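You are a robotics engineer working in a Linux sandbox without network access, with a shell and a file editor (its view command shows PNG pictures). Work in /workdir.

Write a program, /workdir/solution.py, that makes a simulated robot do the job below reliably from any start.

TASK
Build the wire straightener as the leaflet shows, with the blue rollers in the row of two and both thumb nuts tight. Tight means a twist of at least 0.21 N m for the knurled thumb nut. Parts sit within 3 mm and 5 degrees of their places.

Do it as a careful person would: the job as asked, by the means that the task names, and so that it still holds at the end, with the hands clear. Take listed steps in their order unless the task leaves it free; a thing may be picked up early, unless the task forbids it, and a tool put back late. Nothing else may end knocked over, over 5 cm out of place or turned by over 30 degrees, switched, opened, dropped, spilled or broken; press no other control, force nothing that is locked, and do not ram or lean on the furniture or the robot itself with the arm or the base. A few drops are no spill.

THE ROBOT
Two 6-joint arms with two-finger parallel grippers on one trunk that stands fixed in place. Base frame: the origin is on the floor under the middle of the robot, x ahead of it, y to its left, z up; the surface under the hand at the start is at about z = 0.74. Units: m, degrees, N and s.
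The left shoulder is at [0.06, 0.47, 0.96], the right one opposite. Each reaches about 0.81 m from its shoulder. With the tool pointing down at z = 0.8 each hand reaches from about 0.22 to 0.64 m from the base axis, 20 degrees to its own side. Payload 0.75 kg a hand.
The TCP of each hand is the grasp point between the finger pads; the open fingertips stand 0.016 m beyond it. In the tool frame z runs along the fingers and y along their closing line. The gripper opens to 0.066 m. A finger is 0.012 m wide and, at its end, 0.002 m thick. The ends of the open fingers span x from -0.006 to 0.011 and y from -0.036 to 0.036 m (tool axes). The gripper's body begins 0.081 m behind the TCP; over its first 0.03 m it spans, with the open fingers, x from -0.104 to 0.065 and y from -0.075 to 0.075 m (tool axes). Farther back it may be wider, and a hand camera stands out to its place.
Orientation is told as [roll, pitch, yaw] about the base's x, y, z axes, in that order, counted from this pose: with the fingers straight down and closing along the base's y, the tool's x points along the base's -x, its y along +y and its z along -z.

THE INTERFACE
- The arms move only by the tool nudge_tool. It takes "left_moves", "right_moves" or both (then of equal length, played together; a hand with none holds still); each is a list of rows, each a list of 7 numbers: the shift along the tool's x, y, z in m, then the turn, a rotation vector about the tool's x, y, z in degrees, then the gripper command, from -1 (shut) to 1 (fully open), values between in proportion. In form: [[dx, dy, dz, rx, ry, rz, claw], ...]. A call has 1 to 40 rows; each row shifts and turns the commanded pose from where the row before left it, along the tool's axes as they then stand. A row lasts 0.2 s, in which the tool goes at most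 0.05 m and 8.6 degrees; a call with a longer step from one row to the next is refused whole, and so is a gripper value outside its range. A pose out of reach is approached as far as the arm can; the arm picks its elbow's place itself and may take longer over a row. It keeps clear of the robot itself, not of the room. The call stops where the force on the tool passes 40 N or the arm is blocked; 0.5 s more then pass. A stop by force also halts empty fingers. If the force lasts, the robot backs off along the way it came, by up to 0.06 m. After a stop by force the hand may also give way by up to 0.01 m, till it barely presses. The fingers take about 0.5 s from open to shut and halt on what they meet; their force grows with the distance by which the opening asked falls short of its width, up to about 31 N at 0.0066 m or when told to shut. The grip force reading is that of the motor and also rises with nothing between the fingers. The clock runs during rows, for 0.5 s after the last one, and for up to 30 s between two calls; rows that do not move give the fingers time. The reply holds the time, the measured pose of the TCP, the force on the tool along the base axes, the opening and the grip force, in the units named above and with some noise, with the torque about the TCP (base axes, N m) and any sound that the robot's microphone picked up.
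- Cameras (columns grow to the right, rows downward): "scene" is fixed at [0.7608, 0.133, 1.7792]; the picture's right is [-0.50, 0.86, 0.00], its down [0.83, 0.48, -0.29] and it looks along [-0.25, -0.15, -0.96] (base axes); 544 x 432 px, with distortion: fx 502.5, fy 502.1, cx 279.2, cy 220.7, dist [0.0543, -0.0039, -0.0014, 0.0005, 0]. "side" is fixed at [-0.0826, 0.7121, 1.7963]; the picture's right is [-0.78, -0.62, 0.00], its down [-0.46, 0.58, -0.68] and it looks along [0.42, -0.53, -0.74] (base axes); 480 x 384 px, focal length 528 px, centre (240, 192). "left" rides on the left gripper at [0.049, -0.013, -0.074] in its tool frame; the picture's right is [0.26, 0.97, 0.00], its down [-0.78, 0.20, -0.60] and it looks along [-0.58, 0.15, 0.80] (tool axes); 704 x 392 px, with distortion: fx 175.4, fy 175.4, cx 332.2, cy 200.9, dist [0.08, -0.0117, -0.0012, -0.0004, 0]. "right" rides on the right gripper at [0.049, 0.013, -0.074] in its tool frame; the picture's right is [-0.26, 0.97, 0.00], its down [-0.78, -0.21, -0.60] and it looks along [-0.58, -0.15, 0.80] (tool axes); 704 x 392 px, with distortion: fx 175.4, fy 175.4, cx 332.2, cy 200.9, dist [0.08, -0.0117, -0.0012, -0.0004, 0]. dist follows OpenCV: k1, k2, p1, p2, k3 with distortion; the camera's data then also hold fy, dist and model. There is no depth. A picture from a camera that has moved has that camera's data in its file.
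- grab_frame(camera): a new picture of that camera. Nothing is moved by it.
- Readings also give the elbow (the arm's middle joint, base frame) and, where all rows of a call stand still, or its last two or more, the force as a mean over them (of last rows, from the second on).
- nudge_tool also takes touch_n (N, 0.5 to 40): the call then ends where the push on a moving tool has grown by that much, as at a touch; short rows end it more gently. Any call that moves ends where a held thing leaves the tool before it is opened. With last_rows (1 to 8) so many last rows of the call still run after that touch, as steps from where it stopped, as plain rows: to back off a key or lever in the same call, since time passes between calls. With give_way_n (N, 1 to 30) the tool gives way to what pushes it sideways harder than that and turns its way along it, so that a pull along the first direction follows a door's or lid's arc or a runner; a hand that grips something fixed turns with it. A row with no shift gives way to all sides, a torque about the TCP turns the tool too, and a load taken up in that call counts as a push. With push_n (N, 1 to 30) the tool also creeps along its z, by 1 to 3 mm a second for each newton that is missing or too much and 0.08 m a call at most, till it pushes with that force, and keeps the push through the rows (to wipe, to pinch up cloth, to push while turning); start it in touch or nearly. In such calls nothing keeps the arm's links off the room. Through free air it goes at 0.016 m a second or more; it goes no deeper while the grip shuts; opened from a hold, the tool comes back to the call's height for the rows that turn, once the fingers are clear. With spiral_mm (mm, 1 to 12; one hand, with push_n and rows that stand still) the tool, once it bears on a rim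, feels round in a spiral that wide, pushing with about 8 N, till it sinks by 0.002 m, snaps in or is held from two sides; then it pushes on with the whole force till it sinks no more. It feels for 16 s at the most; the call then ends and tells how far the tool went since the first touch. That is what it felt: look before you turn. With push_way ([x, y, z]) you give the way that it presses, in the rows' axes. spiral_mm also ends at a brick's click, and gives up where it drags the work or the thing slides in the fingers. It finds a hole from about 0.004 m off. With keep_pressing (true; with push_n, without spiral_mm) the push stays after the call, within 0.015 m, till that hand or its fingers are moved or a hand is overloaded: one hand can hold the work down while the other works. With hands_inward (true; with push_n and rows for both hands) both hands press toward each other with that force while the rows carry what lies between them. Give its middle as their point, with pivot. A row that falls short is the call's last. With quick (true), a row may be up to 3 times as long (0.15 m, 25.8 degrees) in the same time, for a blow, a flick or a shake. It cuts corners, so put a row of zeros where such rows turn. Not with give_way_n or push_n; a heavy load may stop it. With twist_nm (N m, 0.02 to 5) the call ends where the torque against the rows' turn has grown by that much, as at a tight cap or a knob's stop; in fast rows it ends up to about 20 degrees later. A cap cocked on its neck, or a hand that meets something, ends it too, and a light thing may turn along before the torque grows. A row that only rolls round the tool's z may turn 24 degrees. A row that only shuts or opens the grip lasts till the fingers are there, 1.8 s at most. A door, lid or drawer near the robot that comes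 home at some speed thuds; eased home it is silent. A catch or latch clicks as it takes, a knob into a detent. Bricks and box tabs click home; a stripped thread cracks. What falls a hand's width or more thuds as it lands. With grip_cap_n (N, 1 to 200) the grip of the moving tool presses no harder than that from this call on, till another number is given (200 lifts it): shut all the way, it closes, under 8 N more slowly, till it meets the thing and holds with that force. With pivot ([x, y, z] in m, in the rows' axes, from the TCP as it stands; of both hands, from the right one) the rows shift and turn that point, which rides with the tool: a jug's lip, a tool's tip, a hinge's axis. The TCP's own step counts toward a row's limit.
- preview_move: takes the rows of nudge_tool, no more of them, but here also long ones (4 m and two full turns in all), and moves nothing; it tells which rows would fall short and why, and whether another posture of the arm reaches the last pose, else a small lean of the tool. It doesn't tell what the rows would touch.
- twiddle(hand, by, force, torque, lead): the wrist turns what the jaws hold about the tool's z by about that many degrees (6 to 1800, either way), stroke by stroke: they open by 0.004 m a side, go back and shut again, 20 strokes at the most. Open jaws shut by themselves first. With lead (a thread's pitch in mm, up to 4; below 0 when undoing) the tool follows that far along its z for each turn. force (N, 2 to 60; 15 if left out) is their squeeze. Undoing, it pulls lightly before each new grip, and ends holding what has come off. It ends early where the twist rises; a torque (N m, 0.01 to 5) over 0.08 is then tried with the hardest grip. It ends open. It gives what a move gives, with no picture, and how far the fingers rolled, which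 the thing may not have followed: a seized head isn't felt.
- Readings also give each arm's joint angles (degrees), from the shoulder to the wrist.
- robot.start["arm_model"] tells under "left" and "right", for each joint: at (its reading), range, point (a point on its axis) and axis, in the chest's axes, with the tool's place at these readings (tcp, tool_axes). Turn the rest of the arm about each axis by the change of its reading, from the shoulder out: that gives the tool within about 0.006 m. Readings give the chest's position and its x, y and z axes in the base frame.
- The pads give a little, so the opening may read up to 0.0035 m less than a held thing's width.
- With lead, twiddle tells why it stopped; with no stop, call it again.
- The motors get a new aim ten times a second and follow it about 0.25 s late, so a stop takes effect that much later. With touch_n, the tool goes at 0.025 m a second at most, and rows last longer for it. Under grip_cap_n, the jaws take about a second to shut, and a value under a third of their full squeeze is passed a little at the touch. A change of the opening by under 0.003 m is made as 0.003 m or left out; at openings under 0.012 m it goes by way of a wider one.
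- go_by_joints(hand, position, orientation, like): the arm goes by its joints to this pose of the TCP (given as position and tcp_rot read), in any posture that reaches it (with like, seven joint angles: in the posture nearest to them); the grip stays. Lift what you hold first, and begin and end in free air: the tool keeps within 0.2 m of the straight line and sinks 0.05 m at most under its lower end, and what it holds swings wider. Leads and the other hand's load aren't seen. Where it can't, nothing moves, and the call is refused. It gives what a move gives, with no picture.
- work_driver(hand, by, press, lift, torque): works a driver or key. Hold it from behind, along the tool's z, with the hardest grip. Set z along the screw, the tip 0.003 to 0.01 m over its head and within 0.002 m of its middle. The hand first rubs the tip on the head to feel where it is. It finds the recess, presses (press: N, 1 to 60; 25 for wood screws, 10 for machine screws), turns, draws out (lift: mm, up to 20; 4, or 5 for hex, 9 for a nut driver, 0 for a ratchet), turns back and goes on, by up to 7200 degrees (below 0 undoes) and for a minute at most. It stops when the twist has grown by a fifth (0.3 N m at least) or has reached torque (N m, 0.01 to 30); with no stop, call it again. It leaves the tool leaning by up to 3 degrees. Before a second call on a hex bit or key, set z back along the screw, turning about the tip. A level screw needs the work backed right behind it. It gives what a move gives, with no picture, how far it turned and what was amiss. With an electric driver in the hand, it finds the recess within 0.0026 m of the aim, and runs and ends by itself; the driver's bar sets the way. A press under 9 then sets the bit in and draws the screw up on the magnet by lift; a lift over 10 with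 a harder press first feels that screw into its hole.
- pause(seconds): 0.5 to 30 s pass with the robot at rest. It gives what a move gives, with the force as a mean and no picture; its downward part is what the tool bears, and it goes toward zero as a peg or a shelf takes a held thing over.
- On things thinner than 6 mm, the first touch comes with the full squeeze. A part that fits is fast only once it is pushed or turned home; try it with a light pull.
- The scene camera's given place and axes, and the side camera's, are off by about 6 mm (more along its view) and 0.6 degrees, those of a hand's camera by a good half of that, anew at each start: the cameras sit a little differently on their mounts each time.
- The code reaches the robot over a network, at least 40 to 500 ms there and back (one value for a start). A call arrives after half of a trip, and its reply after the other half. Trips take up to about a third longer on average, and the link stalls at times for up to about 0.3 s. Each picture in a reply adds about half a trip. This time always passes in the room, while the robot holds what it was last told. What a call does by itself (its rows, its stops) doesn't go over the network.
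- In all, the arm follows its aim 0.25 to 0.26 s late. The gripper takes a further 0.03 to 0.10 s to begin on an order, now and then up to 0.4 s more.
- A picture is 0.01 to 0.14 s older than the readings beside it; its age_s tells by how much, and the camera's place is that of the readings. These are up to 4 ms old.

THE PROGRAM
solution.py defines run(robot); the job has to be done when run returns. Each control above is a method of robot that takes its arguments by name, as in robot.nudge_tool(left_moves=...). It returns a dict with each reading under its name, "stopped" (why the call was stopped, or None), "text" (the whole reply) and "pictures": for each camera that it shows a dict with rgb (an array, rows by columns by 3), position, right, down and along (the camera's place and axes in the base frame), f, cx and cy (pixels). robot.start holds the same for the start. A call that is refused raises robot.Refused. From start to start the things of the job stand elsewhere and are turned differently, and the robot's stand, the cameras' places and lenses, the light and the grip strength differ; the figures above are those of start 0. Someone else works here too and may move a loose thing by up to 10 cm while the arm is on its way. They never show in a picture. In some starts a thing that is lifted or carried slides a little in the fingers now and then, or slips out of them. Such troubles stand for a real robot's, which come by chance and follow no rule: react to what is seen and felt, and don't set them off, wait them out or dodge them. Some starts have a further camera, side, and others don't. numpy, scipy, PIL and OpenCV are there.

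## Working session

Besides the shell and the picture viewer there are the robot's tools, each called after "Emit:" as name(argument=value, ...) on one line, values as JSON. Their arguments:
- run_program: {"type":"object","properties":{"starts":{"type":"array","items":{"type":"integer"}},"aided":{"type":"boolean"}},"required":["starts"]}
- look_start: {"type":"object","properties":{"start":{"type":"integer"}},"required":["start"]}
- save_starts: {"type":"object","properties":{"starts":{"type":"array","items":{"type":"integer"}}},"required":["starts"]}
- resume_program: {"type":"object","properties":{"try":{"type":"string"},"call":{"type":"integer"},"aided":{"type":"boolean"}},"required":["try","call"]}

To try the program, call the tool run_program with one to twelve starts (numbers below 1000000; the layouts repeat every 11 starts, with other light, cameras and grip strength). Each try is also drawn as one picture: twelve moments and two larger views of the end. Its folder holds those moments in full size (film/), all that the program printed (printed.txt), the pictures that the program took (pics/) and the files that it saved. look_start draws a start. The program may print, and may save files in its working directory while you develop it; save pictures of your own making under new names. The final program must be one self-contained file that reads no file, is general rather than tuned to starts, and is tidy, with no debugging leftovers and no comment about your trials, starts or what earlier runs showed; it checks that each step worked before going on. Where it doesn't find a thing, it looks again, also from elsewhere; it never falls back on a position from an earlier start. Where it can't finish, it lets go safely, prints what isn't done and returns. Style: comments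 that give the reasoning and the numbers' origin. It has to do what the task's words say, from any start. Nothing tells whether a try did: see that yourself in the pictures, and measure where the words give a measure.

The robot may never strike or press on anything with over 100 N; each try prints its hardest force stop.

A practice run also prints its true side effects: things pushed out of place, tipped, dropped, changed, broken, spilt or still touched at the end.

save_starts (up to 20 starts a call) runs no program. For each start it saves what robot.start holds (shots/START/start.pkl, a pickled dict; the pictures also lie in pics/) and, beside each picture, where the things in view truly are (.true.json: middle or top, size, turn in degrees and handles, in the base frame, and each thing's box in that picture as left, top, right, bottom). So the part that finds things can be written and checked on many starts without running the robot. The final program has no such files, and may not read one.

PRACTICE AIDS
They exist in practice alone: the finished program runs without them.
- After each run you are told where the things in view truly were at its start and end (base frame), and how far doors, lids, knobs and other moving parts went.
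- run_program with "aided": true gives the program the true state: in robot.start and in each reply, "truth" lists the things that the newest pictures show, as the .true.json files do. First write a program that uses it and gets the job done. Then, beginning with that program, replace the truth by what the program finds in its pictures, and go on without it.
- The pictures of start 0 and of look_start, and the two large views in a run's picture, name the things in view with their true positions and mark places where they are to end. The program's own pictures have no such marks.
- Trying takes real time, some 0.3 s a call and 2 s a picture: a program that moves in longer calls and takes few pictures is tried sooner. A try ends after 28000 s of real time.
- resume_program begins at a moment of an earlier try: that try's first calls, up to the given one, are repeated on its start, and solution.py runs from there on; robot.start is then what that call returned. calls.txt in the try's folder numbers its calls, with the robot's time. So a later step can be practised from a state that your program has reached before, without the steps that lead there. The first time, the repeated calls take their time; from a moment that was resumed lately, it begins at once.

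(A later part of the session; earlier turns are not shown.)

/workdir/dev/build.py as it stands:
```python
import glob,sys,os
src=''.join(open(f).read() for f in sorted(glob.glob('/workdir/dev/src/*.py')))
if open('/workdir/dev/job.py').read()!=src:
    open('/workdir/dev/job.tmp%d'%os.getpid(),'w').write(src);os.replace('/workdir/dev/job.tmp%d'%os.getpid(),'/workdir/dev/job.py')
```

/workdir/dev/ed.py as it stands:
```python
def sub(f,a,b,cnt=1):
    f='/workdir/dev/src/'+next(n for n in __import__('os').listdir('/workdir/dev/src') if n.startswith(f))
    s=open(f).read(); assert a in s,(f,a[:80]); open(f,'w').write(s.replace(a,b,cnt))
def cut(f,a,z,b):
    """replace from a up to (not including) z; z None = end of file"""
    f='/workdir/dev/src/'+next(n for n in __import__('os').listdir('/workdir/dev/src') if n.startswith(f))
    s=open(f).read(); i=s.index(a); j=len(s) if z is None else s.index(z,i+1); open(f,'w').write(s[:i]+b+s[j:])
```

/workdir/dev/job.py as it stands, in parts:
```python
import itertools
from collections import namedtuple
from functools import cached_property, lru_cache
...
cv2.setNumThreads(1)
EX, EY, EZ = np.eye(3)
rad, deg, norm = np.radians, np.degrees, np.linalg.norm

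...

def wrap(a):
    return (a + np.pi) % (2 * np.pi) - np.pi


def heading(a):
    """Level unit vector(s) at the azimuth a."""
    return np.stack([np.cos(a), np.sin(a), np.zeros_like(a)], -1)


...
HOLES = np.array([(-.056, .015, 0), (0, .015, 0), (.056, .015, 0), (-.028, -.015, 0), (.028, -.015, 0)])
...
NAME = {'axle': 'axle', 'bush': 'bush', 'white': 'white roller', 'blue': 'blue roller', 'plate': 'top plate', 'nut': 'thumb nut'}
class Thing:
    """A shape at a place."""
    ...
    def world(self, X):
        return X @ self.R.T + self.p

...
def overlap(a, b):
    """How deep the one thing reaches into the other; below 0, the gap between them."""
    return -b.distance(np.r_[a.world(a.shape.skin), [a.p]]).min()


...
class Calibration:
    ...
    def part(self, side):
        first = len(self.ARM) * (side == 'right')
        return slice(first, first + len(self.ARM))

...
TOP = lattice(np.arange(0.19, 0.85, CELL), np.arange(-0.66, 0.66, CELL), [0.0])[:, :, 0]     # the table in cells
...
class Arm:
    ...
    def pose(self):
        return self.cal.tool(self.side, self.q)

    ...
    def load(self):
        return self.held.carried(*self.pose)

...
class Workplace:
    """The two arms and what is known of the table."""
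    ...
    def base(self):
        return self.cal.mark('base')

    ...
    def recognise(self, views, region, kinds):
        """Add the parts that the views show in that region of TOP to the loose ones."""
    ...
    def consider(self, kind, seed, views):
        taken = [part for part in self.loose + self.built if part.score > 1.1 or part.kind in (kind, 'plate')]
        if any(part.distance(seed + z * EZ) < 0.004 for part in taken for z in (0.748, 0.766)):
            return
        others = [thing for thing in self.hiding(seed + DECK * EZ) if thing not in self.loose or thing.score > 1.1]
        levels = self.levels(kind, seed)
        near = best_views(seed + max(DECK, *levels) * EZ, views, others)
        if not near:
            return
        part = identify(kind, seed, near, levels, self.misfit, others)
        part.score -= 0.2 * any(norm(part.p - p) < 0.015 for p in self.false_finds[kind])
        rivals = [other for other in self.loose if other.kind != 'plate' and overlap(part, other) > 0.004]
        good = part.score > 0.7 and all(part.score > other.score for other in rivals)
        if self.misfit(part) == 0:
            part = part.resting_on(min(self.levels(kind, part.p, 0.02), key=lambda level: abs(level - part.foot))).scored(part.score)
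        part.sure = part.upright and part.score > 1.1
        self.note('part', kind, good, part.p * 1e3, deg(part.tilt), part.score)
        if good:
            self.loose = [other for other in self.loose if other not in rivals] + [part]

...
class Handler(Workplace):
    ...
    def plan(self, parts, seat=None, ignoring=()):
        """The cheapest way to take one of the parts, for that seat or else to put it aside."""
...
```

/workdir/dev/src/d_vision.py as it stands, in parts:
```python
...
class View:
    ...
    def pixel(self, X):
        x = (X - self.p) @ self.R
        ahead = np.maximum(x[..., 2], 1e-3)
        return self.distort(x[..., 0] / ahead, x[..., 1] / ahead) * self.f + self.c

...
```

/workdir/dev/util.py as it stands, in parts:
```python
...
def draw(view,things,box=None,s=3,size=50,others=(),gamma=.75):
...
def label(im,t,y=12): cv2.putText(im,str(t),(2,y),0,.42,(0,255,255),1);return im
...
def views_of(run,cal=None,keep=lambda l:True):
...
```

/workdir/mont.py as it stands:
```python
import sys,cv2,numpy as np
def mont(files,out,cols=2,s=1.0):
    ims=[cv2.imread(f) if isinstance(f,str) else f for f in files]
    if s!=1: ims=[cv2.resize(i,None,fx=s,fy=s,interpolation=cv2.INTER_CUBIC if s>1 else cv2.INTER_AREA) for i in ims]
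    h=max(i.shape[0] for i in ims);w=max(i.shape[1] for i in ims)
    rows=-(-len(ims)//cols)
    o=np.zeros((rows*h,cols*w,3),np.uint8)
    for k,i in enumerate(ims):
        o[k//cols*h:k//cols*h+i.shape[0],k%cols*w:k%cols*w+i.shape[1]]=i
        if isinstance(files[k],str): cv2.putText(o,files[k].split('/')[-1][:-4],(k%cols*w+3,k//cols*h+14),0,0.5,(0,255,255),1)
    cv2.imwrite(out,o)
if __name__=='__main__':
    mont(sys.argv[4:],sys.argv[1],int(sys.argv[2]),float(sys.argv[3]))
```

```bash
cd /workdir/dev; sed -n 301,600p src/h_*.py; cat src/i_*.py; cat t2.py; cat util.py
```

```text
            self.put_aside(laden[0])
        elif self.to_check:
            self.audit(self.to_check.pop())
        elif self.to_look_at:
            self.look_around(self.to_look_at.pop(), 0.12)
        elif awkwardness(self.base.p, self.base.R[:, 0]).max() > 1:
            self.bring_base_near()
        elif self.to_tighten:
            self.screw_down(self.to_tighten[0])
        else:
            self.fit(self.open_places()[0])

    def finish(self):
        """Put down whatever is still held, take the hands away and tell what is left to do."""
        for arm in self.arms.values():
            try:
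                if arm.held:
                    self.put_aside(arm)
                self.park(arm)
            except (Trouble, Miss, self.robot.Refused) as trouble:
                print(f'The {arm.side} hand was not cleared: {trouble}.')
        left = {kind: len(spots) - sum(part.kind == kind for part in self.fitted) for kind, spots in STEPS}
        undone = [f'fitting {count} x {NAME[kind]}' for kind, count in left.items() if count]
        undone += ['tightening a thumb nut'] * bool(self.to_tighten)
        print(f'Not done: {", ".join(undone)}.' if undone else 'The straightener is built and both thumb nuts are tight.')

    def fit(self, place):
        """One move toward getting a part of that kind to its place."""
        # What has fallen on the base has to come off it first.
        strays = [part for part in self.loose if self.base.distance(np.r_[part.p[:2], 0.75]) < 0.01 and part.p[2] > DECK]
        if strays and strays[0].kind != place.kind:
            return self.clear_away(strays[0])
        parts = strays[:1] or [part for part in self.loose if part.kind == place.kind]
        if not parts:
            # One that was not seen on its seat may be there all the same.
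            if not any(self.check_place(each) for each in self.open_places()):
                self.search(place.kind)
            return
        plan = self.take(parts, place.carried(self.base.p, self.base.R))
        if plan and plan.direct:
            self.insert(self.arms[plan.side], place)

    def peep(self, arm, p, R):
        """The side step from the tool pose p, R that lets the camera see past a held plate or nut."""
        steps = {'plate': [(0, -0.055 * SIGN[arm.side], 0), (0, 0.075 * SIGN[arm.side], 0)],
                 'nut': [(-0.03, 0, 0), (-0.015, 0.025, 0), (-0.015, -0.025, 0)]}.get(arm.held.kind, [])
        steps = [R @ step * [1, 1, 0] for step in steps]
        return next((step for step in steps if reach_cost(arm.side, p + step, R, 0) < np.inf), np.zeros(3))

    def line_up(self, arm, place):
        """Hover by the place until one picture has both the held part and the base where they should be.

        Gives the seat and the tool's axes for it, or None if the base has gone.
        """
        above = (SEATS[place.kind][1][0] + 0.012) * EZ
        seat = place.carried(self.base.p, self.base.R)
        pose = self.seat_stance(arm.side, arm.held, seat, self.things())
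        if pose.cost == np.inf:
            raise Miss(f'the {NAME[place.kind]} lies badly in the fingers', seat.p)
        R = upright_over(arm.side, seat.p, -SWING) if place.kind == 'nut' else pose.R
        step = self.peep(arm, seat.p + above - R @ arm.held.p, R)
        self.travel(arm, seat.p + above + step - R @ arm.held.p, R)
        for _ in range(4):
            view = arm.look()
            clear = self.check_hold(arm, view)
            hidden = len(visible_edges(self.base, view, self.built + [arm.load])[0]) < 40
            base = self.sight(view, 'base') or (self.base if hidden else None)
            if not base:
                self.put_aside(arm)
                return self.find_base_again()
            if not clear or self.seat_stance(arm.side, arm.held, seat, self.things()).cost == np.inf:
                raise Miss(f'the {NAME[place.kind]} has slid in the fingers', seat.p)
            seat = place.carried(base.p, base.R)
            if place.kind == 'plate':
                R = seat.R @ arm.held.R.T
            elif place.kind != 'nut':
                R = turn_onto(R @ arm.held.R[:, 2], EZ) @ R
            self.note('hover', (arm.load.p - seat.p - above - step) * 1e3, deg(arm.load.tilt))
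            if norm(arm.load.p - seat.p - above - step) < 0.008 and norm(turn_of(R @ arm.pose[1].T)) < rad(4):
                break
            arm.line(seat.p + above + step - R @ arm.held.p, R, 0.008)
        if step.any():
            arm.line(seat.p + above - R @ arm.held.p, R, 0.012)
        return seat, R

    def press(self, arm, p, R, rim):
        """Bring the held part exactly over p, 3 mm above the rim, and go down to 11 mm below it.

        On the rim the soft joints make that about 10 N: enough to slide in over a chamfer.
        """
        over = p + (rim + 0.003) * EZ - R @ arm.held.p
        arm.line(over, R, 0.005)
        arm.settle(over, R, 0.0007)
        before = arm.load.p - p
        arm.line(over - 0.014 * EZ, R, 0.003, touching=True)
        self.note('peck', rim * 1e3, before * 1e3, (arm.load.p - p) * 1e3)
        return arm.load.p[2] - p[2]

    def lower(self, arm, seat, R, tries):
        """Feel the part down past each rim, a step aside each time it stays on one."""
        line_of_sight = rz(azimuth(R @ (arm.held.p - MOUNT[arm.side][0])))
        for rim in SEATS[seat.kind][1]:
            if not any(self.press(arm, seat.p + line_of_sight @ step, R, rim) < rim - 0.005 for step in SIDE_STEPS[:tries]):
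                return False
        for deeper in (0.003, 0.007, 0.011):
            arm.line(np.r_[arm.load.p[:2], seat.p[2] - deeper] - R @ arm.held.p, R, 0.004, touching=True)
            self.note('down', (arm.load.p - seat.p) * 1e3)
            if arm.load.p[2] - seat.p[2] < 0.0015:
                break
        return True

    def insert(self, arm, place):
        for tries in (8, 16):
            lined_up = self.line_up(arm, place)
            if not lined_up:
                return
            if self.start_nut(arm, *lined_up) if place.kind == 'nut' else self.lower(arm, *lined_up, tries):
                break
        else:
            self.to_check.append(place)
            raise Miss(f'the {NAME[place.kind]} did not go on', lined_up[0].p)
        arm.let_go()
        p, R = arm.pose
        arm.line(p + 0.05 * EZ, R, 0.012)
        if not self.take_stock(arm, place):
            raise Miss(f'the {NAME[place.kind]} is not on its seat', lined_up[0].p)

    def on_seat(self, place, base, views):
        """The part as the views have it on or over its seat in that base, with its score, and by how much it is too high."""
        seat, others = place.carried(base.p, base.R), [base] * (place.kind != 'axle')
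        others += [part.carried(base.p, base.R) for part in self.fitted if norm(part.p - place.p) > 0]
        raised = [seat.raised(z) for z in np.arange(0, SEATS[place.kind][1][0] + 0.002, 0.002)]
        moves = np.pad(lattice(*[np.linspace(-0.001, 0.001, 3)] * 2).reshape(-1, 2), ((0, 0), (0, 4)))
        part = max(raised, key=lambda part: match(part, views, moves, 0.8, others, 29).max())
        part = part.nudged(fit_edges(part, views, spread(0.0006, 0.001, 1, 0.3), [2, 2], others)[0])
        self.note('seated', part.kind, (part.p - seat.p) * 1e3, deg(part.tilt), *quality(part, views, others))
        return part.scored(quality(part, views, others)[0]), part.p[2] - seat.p[2]

    def inspect(self, arm, place, expected=True):
        """The part on or over that seat, or None, and by how much it is too high.

        It looks from three sides, unless the part is expected and looks well from where the hand is.
        """
        # Half way between how well the edges fit a part that is there and an empty seat; steel on the base shows least.
        enough = 0.33 if place.kind == 'axle' else 0.52
        view = arm.look()
        base = expected and self.sight(view, 'base')
        if base:
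            part, high = self.on_seat(place, base, [view])
            if part.score > enough + 0.05 and (high < 0.004 or place.kind == 'nut'):
                return part, high
        for lost in (False, True):
            if lost:
                self.find_base_again()
            views = self.look_from(arm, self.base.world(place.p), 0.15, (-35, 30, -40), (0, 35, 0), (35, 30, 40))
            if any([self.sight(view, 'base') for view in views]):
                break
        part, high = self.on_seat(place, self.base, [each.place(self.cal) for each in views or [view]])
        return part if part.score > enough else None, high

    def take_stock(self, arm, place, expected=True):
        """Count a part as fitted if the pictures have it on that seat; stuck higher up, it is loose. Gives the part."""
        part, high = self.inspect(arm, place, expected)
        self.fitted = [other for other in self.fitted if norm(other.p - place.p) > 0]
        if part and (high < 0.004 or place.kind == 'nut'):
            self.fitted.append(place)
        elif part:
            part.sure = True
            self.loose = [other for other in self.loose if norm(other.p - part.p) > 0.008] + [part]
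        if place.kind == 'nut':
            # Drawing one end of the plate down may ease the other, so the first nut is tested again.
            self.to_tighten = [other for other in self.fitted[::-1] if other.kind == 'nut']
        return part

    def check_place(self, place):
        arm = self.nearest_arm(self.base.p)
        arm.open_to(0.066)
        return self.take_stock(arm, place, expected=False)

    def audit(self, place):
        """A seat that gave trouble may be taken already, or what belongs under it may be out of place."""
        if not self.check_place(place):
            for part in list(self.fitted):
                if part.kind in UNDER[place.kind] and (place.kind == 'plate' or norm((part.p - place.p)[:2]) < 0.01):
                    self.check_place(part)

    # ------------------------------------------------------------------------ the nuts

    def start_nut(self, arm, seat, R):
        """Press the nut on the stud's point and turn it, so that the thread has it when it is let go."""
        rim = SEATS['nut'][1][0]
        for step in SIDE_STEPS[:6]:
            if self.press(arm, seat.p + step, R, rim) < rim - 0.008:       # it has gone past the stud
                break
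            arm.roll(2 * SWING, 10, twist_nm=0.15)
            self.note('started', (arm.load.p - seat.p) * 1e3, arm.held.p * 1e3, arm.stopped[:60])
            # The chamfers and that much of a turn let it down by over 3 mm.
            if arm.load.p[2] - seat.p[2] < rim - 0.0015:
                return True
            arm.roll(-SWING - arm.wrist, 15)
        return False

    def stroke(self, arm, nut, start, angle, step, **stop):
        """Grip the nut with the wrist at `start` degrees, turn it and let go. Tells whether `stop` ended the turn.

        The fingertips reach 2 mm past the knurl. It lies 2 mm off the wrist's axis toward the pads' middle,
        since a slipping hand rolls off it to the side that it began on.
        """
        grasp = np.array([0.002, 0, 0.0135])
        arm.settle(nut.p - arm.pose[1] @ grasp, arm.pose[1], 0.004, 1)
        arm.roll(start - arm.wrist, 23)
        R = upright_over(arm.side, nut.p, start)
        arm.line(nut.p - R @ grasp, R, 0.008)
        arm.settle(nut.p - R @ grasp, R, 0.001, 4)
        arm.grip(0, grip_cap_n=28)      # with a harder grip the whole base would turn before the pads slip
        if abs(arm.gap - GRIP['nut'][0]) > 0.005:
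            arm.grip(WIDE)
            raise Miss('the thumb nut was not between the fingers', nut.p)
        e = (arm.pose[0] - nut.p + R @ grasp) @ R
        reached = arm.roll(angle, step, **stop)
        self.note('stroke', stop, reached, arm.wrist - start, e * 1e3, (arm.pose[0] - nut.p + arm.pose[1] @ grasp) @ arm.pose[1] * 1e3, arm.gap * 1e3, self.robot.last[arm.side + '_torque'][2], self.robot.last[arm.side + '_grip_force'])
        arm.let_go(WIDE)
        return reached

    def screw_down(self, place):
        """Run the nut down in long strokes, then tighten it in short ones until the pads slip on it."""
        seat = place.carried(self.base.p, self.base.R)
        arm = min(self.arms.values(), key=lambda arm: (arm.side == 'left') / 2 + norm(arm.pose[0] - seat.p)
                  + reach_cost(arm.side, seat.p + 0.013 * EZ, upright_over(arm.side, seat.p, -SWING), 0.04))
        arm.open_to(WIDE)
        self.travel(arm, seat.p + 0.055 * EZ, upright_over(arm.side, seat.p, 0))
        nut, high = self.inspect(arm, place)
        if not nut:
            self.to_check.append(place)
            raise Miss('the thumb nut did not stay on its post', seat.p)
        R = upright_over(arm.side, nut.p, 0)
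        self.travel(arm, nut.p + 0.03 * EZ, R)
        arm.line(nut.p - R @ PAD, R, 0.008)
        for _ in range(0 if place in self.tested else 10):
            if self.stroke(arm, nut, -SWING, 2 * SWING, 15, twist_nm=0.12):
                break
            drop = np.clip(high, 0, PITCH * 2 * SWING / 360)
            nut, high = nut.raised(-drop), high - drop
        # How much the pads hold depends on how they meet the knurl, so each stroke begins at another angle.
        starts = itertools.count(-60, 10)
        tight = any(self.stroke(arm, nut, next(starts), 30, 2, twist_nm=TESTED) for _ in range(8))
        # A stop makes the wrist spring back a little: end on strokes without one.
        for _ in range(4):
            self.stroke(arm, nut, next(starts), 35, 3)
        arm.line(arm.pose[0] + 0.045 * EZ, arm.pose[1], 0.012)
        nut, high = self.inspect(arm, place)
        if tight and nut and high < 0.004:
            self.to_tighten.remove(place)
            self.tested.append(place)


def upright_over(side, p, roll):
    """The tool's axes with the fingers straight down over p and the wrist at `roll` degrees."""
    return tool_axes(bearing(side, p), 0, rad(roll))


def run(robot):
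    builder = Builder(robot)
    try:
        builder.survey()
        builder.build()
    except (Trouble, Miss, robot.Refused) as trouble:
        print(f'Stopped: {trouble}.')
    builder.finish()
from util import *
log=[];Workplace.note=lambda s,*a:log.append(a)
for s in (33,34,35,36,37,38,39,40,42,43):
    run=f'024_start{s}'
    ns=sorted(int(os.path.basename(f)[2:-4]) for f in glob.glob(f'/workdir/runs/{run}/cp*.pkl'))
    w=load(f'/workdir/runs/{run}/cp{ns[0]}.pkl');w.robot=Off
    arm,pose,way,poses,itw=w.plan_tow();a=log[-1]
    lever=abs(np.cross(way[1:]-SHOULDER[arm.side],unit(np.diff(way,axis=0)))[:,2]).max()
    old=[l for l in open(f'/workdir/runs/{run}/notes.txt') if ' tow ' in l]
    print(s,'%.1f'%a[1],a[2],a[3][:2],a[4][:2],'%.0f'%a[6],a[7],a[8],'lever %.2f'%lever,'| old',len(old),old[0].split(' tow ')[1][:52])
w=load('/workdir/runs/024_start35/cp607.pkl');w.robot=Off;a=w.arms['right']
print(w.seat_stance('right',a.held,w.open_places()[0].carried(w.base.p,w.base.R),w.things()).cost)
n=0
for spot in w.free_spots('right',()):
    cost,pose,part=min(w.put_down_options('right',a.held,spot),key=lambda o:o[0])
    n+=cost<np.inf and all(max(overlap(part,t),overlap(t,part))<-.005 for t in w.things())
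print(n)
run='024_start34'
w=load(f'/workdir/runs/{run}/cp484.pkl');w.robot=Off;w.loose=[p for p in w.loose if p.kind!='axle'];w.fetched=dict.fromkeys(NAME,True)
for lo,hi in ((344,360),(500,526),(526,551)):
    log.clear();t0=time.time();V=views_of(run,w.cal,keep=lambda l:lo<l['n']<hi);w.loose=[p for p in w.loose if p.kind!='axle']
    w.recognise(V,norm(TOP[...,:2]-[.38,-.1],axis=2)<.13,['axle'])
    print(time.time()-t0,[(a[3],'%.0f %.2f'%a[4:6]) for a in log if a[5]>.55])
import os,sys,json,glob,pickle,time
sys.path.insert(0,'/workdir');sys.path.insert(0,'/workdir/dev')
import build
from job import *
from mont import mont
np.set_printoptions(suppress=True,linewidth=200,precision=2)
def picture(png):
    d=json.load(open(png[:-4]+'.json'));d['rgb']=cv2.imread(png)[...,::-1].copy();return d
def draw(view,things,box=None,s=3,size=50,others=(),gamma=.75):
    if box is None:
        u=view.pixel(things[0].p).astype(int);box=(u[0]-size,u[1]-size,u[0]+size,u[1]+size)
    M=np.array([[s,0,-box[0]*s],[0,s,-box[1]*s]],float)
    im=cv2.warpAffine(np.ascontiguousarray(view.rgb[...,::-1]),M,(int((box[2]-box[0])*s),int((box[3]-box[1])*s)),flags=cv2.INTER_CUBIC)
    im=(255*(im/255.)**gamma).astype(np.uint8)
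    for t in things:
        X,T=visible_edges(t,view,others)
        for u in (view.pixel(X)-box[:2])*s:
            if 0<=u[0]<im.shape[1]-1 and 0<=u[1]<im.shape[0]-1: im[int(u[1]):int(u[1])+2,int(u[0]):int(u[0])+2]=(255,0,255)
    return im
def label(im,t,y=12): cv2.putText(im,str(t),(2,y),0,.42,(0,255,255),1);return im
def old_views(run,pkl):
    import core
    old=pickle.load(open(pkl,'rb'))[0];cal=Calibration();cal.x,cal.P=old.x.copy(),old.P.copy();cal.x[[12,40]]+=.001
    L=[l for l in pickle.load(open(f'/workdir/runs/{run}/log.pkl','rb')) if l['kind']=='pic']
    F=sorted(f for f in glob.glob(f'/workdir/runs/{run}/pics/*.png') if not os.path.basename(f).startswith('000'))[-len(L):]
    V=[]
    for l,f in zip(L,F):
        v=View(picture(f),l['side'],l['gap']).place(cal);v.tag,v.name,v.truth=l['tag'],os.path.basename(f)[:3],l['truth'];V.append(v)
    return cal,V
import devjob
from devjob import load
np.set_printoptions(suppress=True,linewidth=200,precision=1)
class Off:
    n=0;t=0
def views_of(run,cal=None,keep=lambda l:True):
    L=pickle.load(open(f'/workdir/runs/{run}/log.pkl','rb'));F=sorted(f for f in glob.glob(f'/workdir/runs/{run}/pics/*.png') if not os.path.basename(f).startswith('000') and f.endswith(('left.png','right.png')));F.sort(key=lambda f:int(os.path.basename(f).split('_')[0]))
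    V=[]
    for l,f in zip(L,F[-len(L):]):
        if not keep(l): continue
        c=cal
        if c is None: c=Calibration();c.x=l['x']
        v=View(picture(f),l['side'],l['gap']).place(c);v.n,v.truth,v.file,v.logged=l['n'],l['truth'],f,l;V.append(v)
    return V
KIND={'steel axle':'axle','flanged bronze bush':'bush','white guide roller':'white','blue guide roller':'blue','straightener base':'base'}
STARTS=[11,1,13,3,26,27,6,29,8,9,10]
```

```bash
cd /workdir/dev; python3 - <<'E'
from ed import *
sub('g_',"""        good = part.score > 0.7 and all(part.score > other.score for other in rivals)
""","""        twin = any(other.kind == kind and overlap(part, other) > 0.003 for other in self.built)
        good = part.score > 0.7 and not twin and all(part.score > other.score for other in rivals)
""")
E
sed -i "s/for a in log if a\[5\]>.55\])/for a in log if a[5]>.55 and a[2]], [(p.p*1e3,round(p.score,2)) for p in w.loose if p.kind=='axle'])/" t2.py; time python3 t2.py
```

```text
33 3.7 right [532.7 -98.6] [ 285. -185.] -129 [0.3 0.7 0.1] [] lever 0.38 | old 1 3.40 left [479.2  81.6 758. ] [285.  10. 758.] [371.
34 3.4 right [469.9 -33.3] [ 285. -170.] 31 [0.4 0.6 0.1] [] lever 0.11 | old 4 3.64 left [469.9 -33.3 758. ] [ 285. -155.  758.] [ 
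35 7.7 right [455.5  -8.6] [ 285. -185.] 45 [0.3 0.7 0.1] ['blue'] lever 0.48 | old 4 6.87 left [455.5  -8.6 758. ] [ 285. -155.  758.] [3
36 3.9 right [463.4 -34. ] [ 285. -155.] -159 [0.4 0.7 0.1] [] lever 0.33 | old 3 3.99 left [463.4 -34.  758. ] [ 285. -140.  758.] [ 
37 11.0 left [398.2 101.8] [ 285. -125.] -142 [1.4 0.1 0.1] ['white'] lever 0.47 | old 3 6.73 left [579.7  52.6 758. ] [ 285. -155.  758.] [3
38 3.1 right [ 474.1 -113.7] [ 285. -170.] -154 [0.2 0.7 0.1] [] lever 0.38 | old 1 3.61 right [ 474.1 -113.7  758. ] [ 285. -170.  758.
39 4.3 right [509.3 -39.3] [ 285. -185.] 53 [0.3 0.7 0.1] [] lever 0.46 | old 2 4.59 right [509.3 -39.3 758. ] [ 285. -185.  758.] [
40 3.6 right [ 551. -166.] [ 285. -170.] -148 [0.4 0.6 0.1] [] lever 0.45 | old 2 3.04 left [556.   21.9 758. ] [285.  -5. 758.] [369.
42 5.0 right [464.1 -19.4] [ 285. -185.] 53 [0.3 0.7 0.1] ['blue'] lever 0.41 | old 3 5.46 right [464.1 -19.4 758. ] [ 285. -185.  758.] [
43 3.7 right [456.6  -1.2] [ 285. -170.] 34 [0.4 0.6 0.1] [] lever 0.27 | old 1 3.53 left [456.6  -1.2 758. ] [ 285. -155.  758.] [ 
1.0817132934420217
18
22.551493644714355 [(array([ 347.7, -144.9,  779.3]), '1 1.27'), (array([379.8, -92.2, 769.3]), '112 0.94'), (array([ 388.7, -105.9,  766.9]), '103 0.71')] [(array([ 347.7, -144.9,  779.3]), np.float64(1.27))]
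27.219980001449585 [] []
26.197214603424072 [(array([376.5, -87.4, 766. ]), '99 0.81')] [(array([376.5, -87.4, 766. ]), np.float64(0.81))]
real	1m19.055s
user	1m19.034s
sys	0m0.140s
```

```bash
cd /workdir/dev; cat > t4.py <<'E'
from util import *
run='024_start34'
w=load(f'/workdir/runs/{run}/cp484.pkl');w.robot=Off
print([(p.kind,p.p*1e3) for p in w.built], w.base.p*1e3)
print(w.base.world(HOLES)*1e3)
V=views_of(run,w.cal,keep=lambda l:344<l['n']<360)
t=Thing('axle',[.3477,-.1449,.7793])
ims=[label(draw(v,[t],size=60,s=3),v.n) for v in V]
cv2.imwrite('/workdir/v/a.png',np.hstack(ims[:4]))
E
python3 t4.py; grep -v ' sight \| part \|towing\|== cp' /workdir/runs/024_start34/notes.txt | awk '$1>300 && $1<490' | cut -c1-150 | head -70
```

```text
[('axle', array([ 346.5, -143.3,  768.5])), ('axle', array([ 394.5, -114.4,  768.5])), ('axle', array([ 307. , -132. ,  768.5])), ('axle', array([ 355. , -103.2,  768.5]))] [ 362.7 -116.   758. ]
[[ 307.  -132.   758. ]
 [ 355.  -103.2  758. ]
 [ 403.   -74.3  758. ]
 [ 346.5 -143.3  758. ]
 [ 394.5 -114.4  758. ]]
301 t538 peck 12.00 [-0.9 -0.5 15.8] [ 1.  -3.9 11.3]
306 t545 peck 12.00 [ 1.9  1.2 15.1] [ 3.4 -1.9 11.2]
311 t553 peck 12.00 [-1.8 -0.8 15.7] [ 0.  -2.9 11.5]
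316 t560 peck 12.00 [ 0.2  0.8 13.3] [ 2.  -1.9 11. ]
321 t568 peck 12.00 [ 1.4  0.3 15.5] [ 4.3 -3.8 14.3]
323 t570 hold 0.19 [ 0.5  0.5 -0.6] [ 0.2  1.6 -0.2]
323 t570 hover [-1.5 -1.3 -0.4] 0.19
328 t580 peck 12.00 [ 0.9 -3.2 21.8] [ 3.9 -7.7 20. ]
333 t589 peck 12.00 [ 1.  -3.2 20.5] [-4.6  5.3 -6.3]
334 t590 down [-8.1  9.1 -6.2]
338 t594 seated axle [-1.1 -0.8  1.8] 0.41 0.13 0.09
344 t601 seated axle [ 0.1 -0.4  0.1] 0.43 0.06 0.04
344 t601 MISS the axle is not on its seat [ 394.9 -114.   768.5]
359 t621 again blue [ 461.3 -196.1  766.9] [-2.1  0.7  0.8] 1.17 0.89 0.78
359 t621 plan axle [415.2 305.6 762.1] 0.70 True 0.70 left 36 True
362 t632 again axle [414.5 307.6 762. ] [-0.7  2.  -0. ] 0.56 0.57 0.49
365 t637 gripped 10.50 [-0.2 -0.5 -0.4]
367 t643 hold 0.52 [-0.8  0.4  0.1] [-0.  -1.1  0. ]
367 t643 hover [ 0.3 -1.4  0.7] 1.08
372 t651 peck 12.00 [ 0.5  0.1 14.3] [ 1.4 -1.3  3.6]
373 t652 down [ 1.5 -1.5 -0.7]
377 t657 seated axle [ 0.1 -0.5 -0.2] 0.60 0.44 0.00
377 t657 plan axle [670.8 299.9 748. ] 99 False 18.56 left 125 False
383 t666 plan axle [668.2 301.9 748.2] 100 True 18.54 left 125 False
385 t670 again axle [668.6 301.4 748.8] [ 0.4 -0.5  0.6] 101 0.69 0.79
389 t676 gripped 10.50 [1.2 0.4 1. ]
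391 t683 hold 0.51 [-0.2  0.3  0.6] [ 0.1 -0.7  0.1]
392 t685 aside axle [338.  218.7 748. ] 98 0.37
395 t690 plan axle [338.  218.7 748. ] 99 True 2.69 left -47 True
397 t698 again axle [337.9 221.2 748.3] [-0.1  2.5  0.2] 98 0.61 0.77
399 t702 gripped 10.50 [ 1.5 -0.5  2. ]
401 t708 hold 0.62 [-0.8 -0.1  0.4] [-0.1  0.5 -0.1]
401 t708 hover [ 0.   1.  -0.4] 1.16
404 t714 peck 12.00 [-0.3 -0.  15. ] [-0.1 -0.7  1.2]
405 t715 down [-0.3 -1.4 -0.6]
409 t720 seated axle [ 0.3 -0.1  3.6] 0.98 0.51 -0.36
413 t729 seated axle [-0.5 -0.3 -0.5] 0.55 0.18 -0.13
419 t735 seated axle [0.3 0.3 4.7] 0.28 0.12 0.04
422 t737 seated axle [-0.4 -0.4 -0.6] 0.20 0.31 -0.29
428 t744 seated axle [-0.1  0.5  8.9] 0.43 0.08 -0.05
453 t776 plan axle [393.1 122.5 748.2] 100 False 3.07 left 63 True
459 t791 plan axle [392.2 121.6 748.1] 99 True 2.87 left -47 True
461 t795 again axle [394.7 121.5 747.4] [ 2.5 -0.1 -0.7] 102 0.65 0.62
465 t801 gripped 10.50 [3.1 1.  1.9]
467 t808 hold 0.46 [-2.1 -0.1 -0.1] [-0.1  4.  -0. ]
467 t808 hover [ 1.6  1.1 -2.7] 4.06
469 t809 hold 0.51 [-0.1 -0.   0.1] [-0.   0.2 -0. ]
469 t809 hover [-1.1  0.4 -2.1] 0.34
474 t817 peck 12.00 [ 1.4 -0.1 14.3] [ 0.6 -2.5 10.6]
479 t824 peck 12.00 [-1.   0.2 15. ] [-0.8 -1.8  2.8]
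480 t826 down [ 0.1 -1.4  0.5]
484 t830 seated axle [ 0.  -0.5 -0.3] 1.52 0.50 -0.29
484 t830 plan axle [762.3 159.3 751.5] 102 False inf None None None
```

View /workdir/v/a.png

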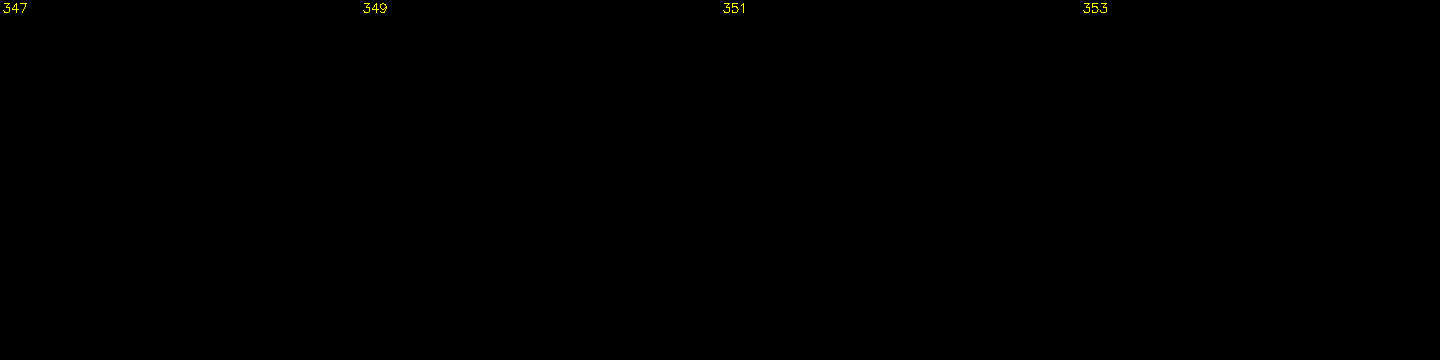

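```bash
cd /workdir/dev; python3 - <<'E'
from ed import *
sub('g_',"overlap(part, other) > 0.003 for other in self.built","overlap(part, other) > 0.0015 for other in self.built")
E
cat > t4.py <<'E'
from util import *
log=[];Workplace.note=lambda s,*a:log.append(a)
run='024_start34'
w=load(f'/workdir/runs/{run}/cp484.pkl');w.robot=Off;w.fetched=dict.fromkeys(NAME,True)
for lo,hi in ((344,360),(484,500),(500,526),(526,551)):
    log.clear();t0=time.time();V=views_of(run,w.cal,keep=lambda l:lo<l['n']<hi);w.loose=[p for p in w.loose if p.kind!='axle']
    print([(v.n,v.pixel(np.array([.38,-.09,.766])).round()) for v in V])
    w.recognise(V,norm(TOP[...,:2]-[.38,-.1],axis=2)<.13,['axle'])
    print(time.time()-t0,[(a[3],'%.0f %.2f'%a[4:6]) for a in log if a[5]>.55 and a[2]], [(p.p*1e3,round(p.score,2)) for p in w.loose if p.kind=='axle'])
E
python3 t4.py
```

```text
[(347, array([371.,  69.])), (349, array([ 466., -116.])), (351, array([320., -97.])), (353, array([274.,  52.])), (355, array([318., 143.])), (357, array([403., 143.])), (359, array([481.,  42.]))]
20.64085054397583 [(array([373.8, -84.2, 773.5]), '126 0.72')] [(array([373.8, -84.2, 773.5]), np.float64(0.72))]
[(486, array([ -6251., -85497.])), (488, array([-102156.,  -57527.])), (490, array([-78842.,   8748.])), (493, array([338.,  -3.])), (494, array([338.,  -3.])), (496, array([337.,   5.])), (498, array([333.,   3.]))]
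14.288078308105469 [] []
[(503, array([-717., -975.])), (505, array([252.,  42.])), (507, array([377., 163.])), (509, array([290., 233.])), (511, array([147., 126.])), (513, array([-319., -272.])), (515, array([-810., -453.])), (517, array([-21., 135.])), (519, array([195., 259.])), (521, array([-20., 228.])), (523, array([-405.,   -8.])), (525, array([-36990., -21952.]))]
26.04361891746521 [] []
[(528, array([  2750., -47483.])), (530, array([ 169., -307.])), (532, array([124.,  17.])), (534, array([299., 166.])), (536, array([409.,   9.])), (538, array([ 1084., -1424.])), (540, array([1319., -943.])), (542, array([575.,  52.])), (544, array([415., 215.])), (546, array([621., 177.])), (548, array([899., -97.])), (550, array([ 6409., -5937.]))]
25.577802181243896 [(array([376.5, -87.4, 766. ]), '99 0.81')] [(array([376.5, -87.4, 766. ]), np.float64(0.81))]
```

```bash
cd /workdir/dev; python3 - <<'E'
from ed import *
sub('h_',"        before = arm.load.p - p\n","        before = arm.load.p - p  # dev\n")
sub('h_',"        e = (arm.pose[0] - nut.p + R @ grasp) @ R\n","        e = (arm.pose[0] - nut.p + R @ grasp) @ R  # dev\n")
sub('a_',"import itertools\n",'''"""Builds the wire straightener from its leaflet.

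1. Survey. A fixed camera gives the rough places of the base, the plate, the trays and the leaflet.
   Each hand then looks at the base from several sides, which tells where the hand truly is (the
   readings are some millimetres and degrees off), and over its half of the table for the parts.
   Every thing is found by fitting its model's edges and colour to the pictures.
2. The base is towed by a post to where both hands can stand over it.
3. The leaflet's steps: five axles, five bushes, three white and two blue rollers, the red plate and
   the two thumb nuts. A part is looked at again just before the grasp, measured in the fingers in the
   same picture as the base, felt down onto its seat, and counted only once it is seen there. A part
   that lies badly is first stood up on the table.
4. Each nut is run down, has to pass a twist test, and is then turned until the pads slip.

Whatever goes wrong (a part slides, falls or has been moved) leads to a new look and a new plan.
Lengths are in metres and angles in radians, unless a name or comment says degrees.
"""
import itertools
''')
E
cat > make.py <<'E'
"""src/*.py without the development hooks -> /workdir/dev/final.py"""
import ast,glob,re,builtins
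src=''.join(open(f).read() for f in sorted(glob.glob('/workdir/dev/src/*.py')))
drop=set();tree=ast.parse(src);L=src.split('\n')
for n in ast.walk(tree):
    if isinstance(n,ast.Expr) and isinstance(n.value,ast.Call) and getattr(n.value.func,'attr','')=='note': drop|=set(range(n.lineno-1,n.end_lineno))
    if isinstance(n,ast.FunctionDef) and n.name=='note': drop|=set(range(n.lineno-1,n.end_lineno+1))
out='\n'.join(l for i,l in enumerate(L) if i not in drop and not l.endswith('# dev'))
open('/workdir/dev/final.py','w').write(out)
tree=ast.parse(out)
words=re.findall(r'[A-Za-z_]\w*',out)
from collections import Counter
C=Counter(words)
defs=[n.name for n in ast.walk(tree) if isinstance(n,(ast.FunctionDef,ast.ClassDef))]+[n.id for n in ast.walk(tree) if isinstance(n,ast.Name) and isinstance(n.ctx,ast.Store)]+[n.attr for n in ast.walk(tree) if isinstance(n,ast.Attribute) and isinstance(n.ctx,ast.Store)]
print('once only:',sorted({d for d in defs if C[d]==1}))
for f in ast.walk(tree):
    if isinstance(f,ast.FunctionDef):
        st={n.id for n in ast.walk(f) if isinstance(n,ast.Name) and isinstance(n.ctx,ast.Store)}|{a.arg for a in f.args.args}
        ld={n.id for n in ast.walk(f) if isinstance(n,ast.Name) and isinstance(n.ctx,ast.Load)}|{n.target.id for n in ast.walk(f) if isinstance(n,ast.AugAssign) and isinstance(n.target,ast.Name)}
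        u=st-ld-{'_','self'}
        if u: print('unused in',f.name,u)
known=set(defs)|set(dir(builtins))|{a.arg for n in ast.walk(tree) if isinstance(n,ast.arguments) for a in n.args+n.kwonlyargs+[x for x in (n.vararg,n.kwarg) if x]}|{(a.asname or a.name) for n in ast.walk(tree) if isinstance(n,(ast.Import,ast.ImportFrom)) for a in n.names}|{n.name for n in ast.walk(tree) if isinstance(n,ast.ExceptHandler)}
print('undefined:',{n.id for n in ast.walk(tree) if isinstance(n,ast.Name)}-known)
print(len(out.split('\n')),'lines; over 130 columns:',sum(len(l)>130 for l in out.split('\n')))
E
python3 make.py; python3 build.py; cp /workdir/solution.py /workdir/dev/stub.py; cp final.py /workdir/solution.py; cat stub.py
```

```text
once only: ['EX', 'EY', 'wrap']
undefined: set()
2193 lines; over 130 columns: 10
import sys
sys.path.insert(0,'/workdir/dev')
from devjob import *
def run(robot):
    devrun(robot)
```

```bash
cd /workdir/dev; python3 - <<'E'
from ed import *
sub('a_',"EX, EY, EZ = np.eye(3)\n","EZ = np.array([0.0, 0.0, 1.0])\n")
cut('a_',"def wrap(a):","def heading","")
E
python3 make.py; python3 build.py; cp final.py /workdir/solution.py; cd /workdir; python3 -c "import solution"
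```

```text
once only: []
undefined: set()
2189 lines; over 130 columns: 10
```

Emit:
run_program(starts=[48,46])

```text
start 48: the program ran to its end; ended at 2071 s after 1251 calls; force stops 0; side effects: none; picture: runs/025_start48/film.png
truly, at the start (base frame, m): straightener base middle [0.484, 0.08, 0.77], turned 165.0 degrees; steel axle middle [0.64, 0.432, 0.762], turned 125.0 degrees; flanged bronze bush middle [0.565, 0.392, 0.768], turned 109.0 degrees; white guide roller middle [0.451, -0.039, 0.748], turned -45.0 degrees; steel axle middle [0.602, 0.473, 0.748], turned 146.0 degrees; flanged bronze bush middle [0.657, 0.274, 0.75], turned -90.0 degrees; white guide roller middle [0.474, -0.265, 0.766], turned 172.0 degrees; steel axle middle [0.652, 0.19, 0.751], turned 75.0 degrees; flanged bronze bush middle [0.531, 0.303, 0.768], turned -65.0 degrees; white guide roller middle [0.544, -0.414, 0.766], turned -88.0 degrees; steel axle middle [0.417, 0.431, 0.762], turned -63.0 degrees; flanged bronze bush middle [0.539, 0.444, 0.75], turned 37.0 degrees; blue guide roller middle [0.538, -0.241, 0.766], turned -30.0 degrees; steel axle middle [0.47, 0.442, 0.762], turned 143.0 degrees; flanged bronze bush middle [0.457, 0.206, 0.768], turned 151.0 degrees; blue guide roller middle [0.472, -0.161, 0.766], turned 67.0 degrees
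truly, at the end (base frame, m): straightener base middle [0.337, -0.107, 0.77], turned -126.0 degrees; steel axle middle [0.317, -0.161, 0.768], turned 21.0 degrees; white guide roller middle [0.35, -0.116, 0.773], turned -140.0 degrees; steel axle middle [0.383, -0.071, 0.768], turned 133.0 degrees; white guide roller middle [0.382, -0.071, 0.773], turned -151.0 degrees; steel axle middle [0.342, -0.076, 0.768], turned -44.0 degrees; white guide roller middle [0.317, -0.162, 0.773], turned -19.0 degrees; steel axle middle [0.309, -0.121, 0.768], turned 5.0 degrees; blue guide roller middle [0.309, -0.121, 0.773], turned -41.0 degrees; steel axle middle [0.35, -0.116, 0.768], turned 138.0 degrees; blue guide roller middle [0.342, -0.076, 0.773], turned -11.0 degrees; red top plate middle [0.338, -0.107, 0.787], turned -126.0 degrees; knurled thumb nut middle [0.282, -0.184, 0.798], turned 66.0 degrees; knurled thumb nut middle [0.393, -0.031, 0.798], turned 49.0 degrees; duster middle [0.521, -0.534, 0.757], its own corners [[0.585, -0.603, 0.741], [0.621, -0.527, 0.749], [0.431, -0.489, 0.741], [0.46, -0.626, 0.741]], 27% lying open; black parts board middle [0.53, 0.3, 0.749], turned -90.0 degrees
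The straightener is built and both thumb nuts are tight.

start 46: the program ran to its end; ended at 1670 s after 929 calls; force stops 0; side effects: none; picture: runs/025_start46/film.png
truly, at the start (base frame, m): straightener base middle [0.556, 0.005, 0.77], turned 8.0 degrees; steel axle middle [0.633, 0.491, 0.762], turned -171.0 degrees; flanged bronze bush middle [0.417, 0.308, 0.768], turned -58.0 degrees; white guide roller middle [0.454, -0.141, 0.766], turned -62.0 degrees; steel axle middle [0.643, 0.389, 0.762], turned 93.0 degrees; flanged bronze bush middle [0.615, 0.183, 0.749], turned -166.0 degrees; white guide roller middle [0.465, -0.199, 0.766], turned 174.0 degrees; steel axle middle [0.548, 0.326, 0.768], turned -18.0 degrees; flanged bronze bush middle [0.365, 0.383, 0.749], turned -78.0 degrees; white guide roller middle [0.53, -0.268, 0.766], turned 53.0 degrees; steel axle middle [0.463, 0.492, 0.762], turned -84.0 degrees; flanged bronze bush middle [0.418, 0.234, 0.768], turned 157.0 degrees; blue guide roller middle [0.529, -0.198, 0.766], turned -74.0 degrees; steel axle middle [0.565, 0.228, 0.768], turned 139.0 degrees; flanged bronze bush middle [0.518, 0.164, 0.749], turned -175.0 degrees; blue guide roller middle [0.381, -0.102, 0.748], turned -162.0 degrees
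truly, at the end (base frame, m): straightener base middle [0.367, -0.096, 0.77], turned 41.0 degrees; steel axle middle [0.398, -0.089, 0.768], turned 143.0 degrees; flanged bronze bush middle [0.398, -0.089, 0.772], turned -167.0 degrees; white guide roller middle [0.315, -0.121, 0.773], turned 9.0 degrees; steel axle middle [0.356, -0.125, 0.768], turned 52.0 degrees; flanged bronze bush middle [0.4, -0.048, 0.772], turned -134.0 degrees; white guide roller middle [0.358, -0.084, 0.773], turned -100.0 degrees; steel axle middle [0.358, -0.084, 0.768], turned -17.0 degrees; flanged bronze bush middle [0.315, -0.121, 0.772], turned 78.0 degrees; white guide roller middle [0.4, -0.048, 0.773], turned 110.0 degrees; steel axle middle [0.4, -0.048, 0.768], turned 165.0 degrees; flanged bronze bush middle [0.356, -0.125, 0.772], turned -177.0 degrees; blue guide roller middle [0.398, -0.089, 0.773], turned 27.0 degrees; steel axle middle [0.315, -0.121, 0.768], turned 74.0 degrees; flanged bronze bush middle [0.358, -0.084, 0.772], turned -95.0 degrees; blue guide roller middle [0.356, -0.125, 0.773], turned -110.0 degrees
The straightener is built and both thumb nuts are tight.
```

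View /workdir/runs/025_start46/film.png

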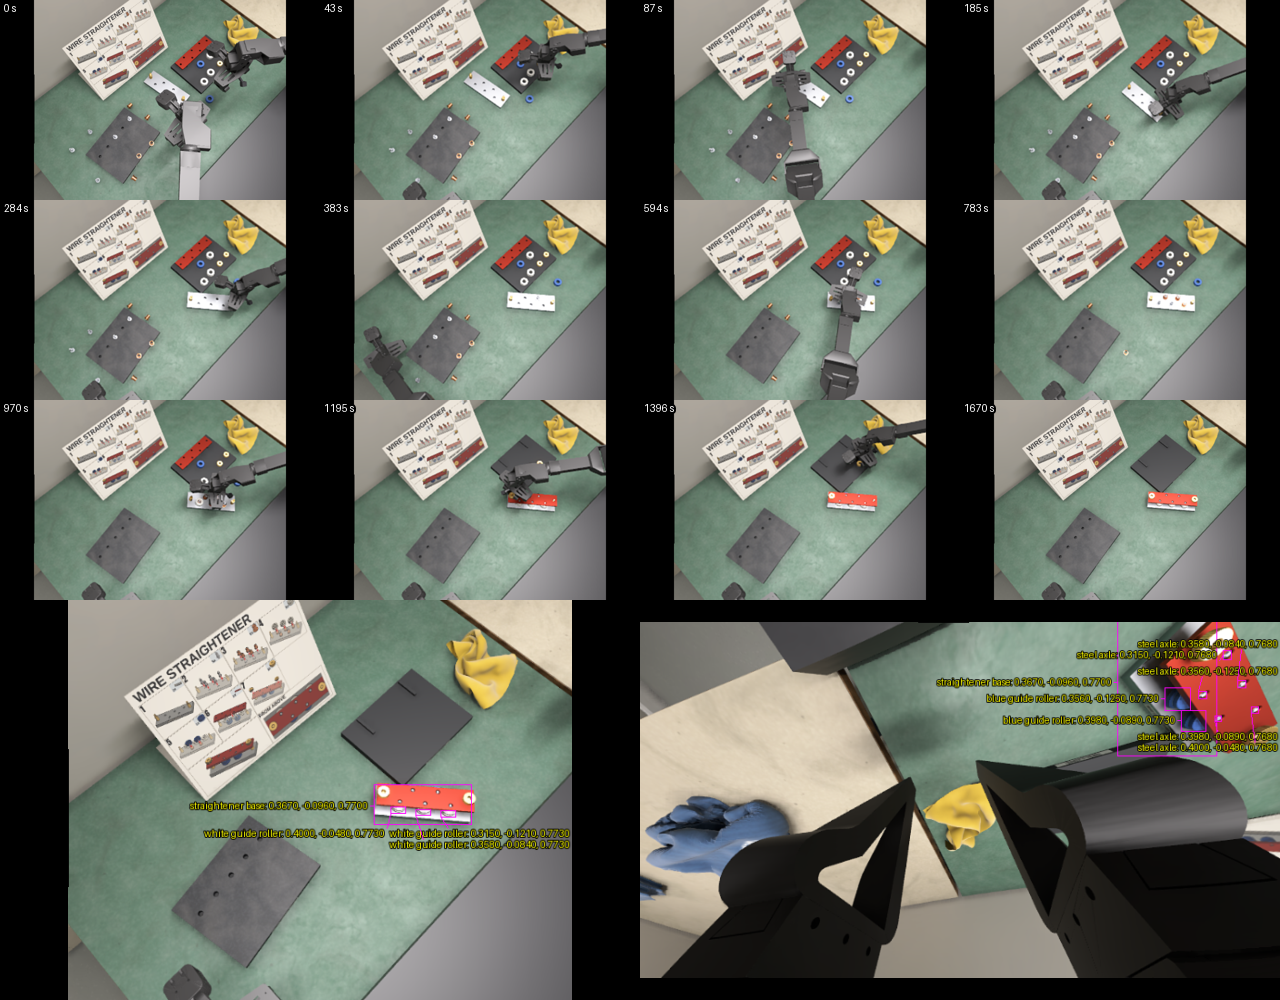

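```bash
cd /workdir/runs; ls 025_start48 025_start48/film; head -3 025_start48/calls.txt; wc -l 025_start48/calls.txt; tail -3 025_start48/calls.txt
```

```text
025_start48:
calls.txt
film
film.png
pics
printed.txt
solution.py

025_start48/film:
00_0s.png
01_42s.png
02_97s.png
03_226s.png
04_332s.png
05_525s.png
06_767s.png
07_946s.png
08_1162s.png
09_1471s.png
10_1681s.png
11_2071s.png
1 3.0 s nudge_tool
2 6.4 s nudge_tool
3 6.5 s grab_frame
1251 025_start48/calls.txt
1249 2066.9 s nudge_tool
1250 2067.0 s grab_frame
1251 2071.4 s nudge_tool
```

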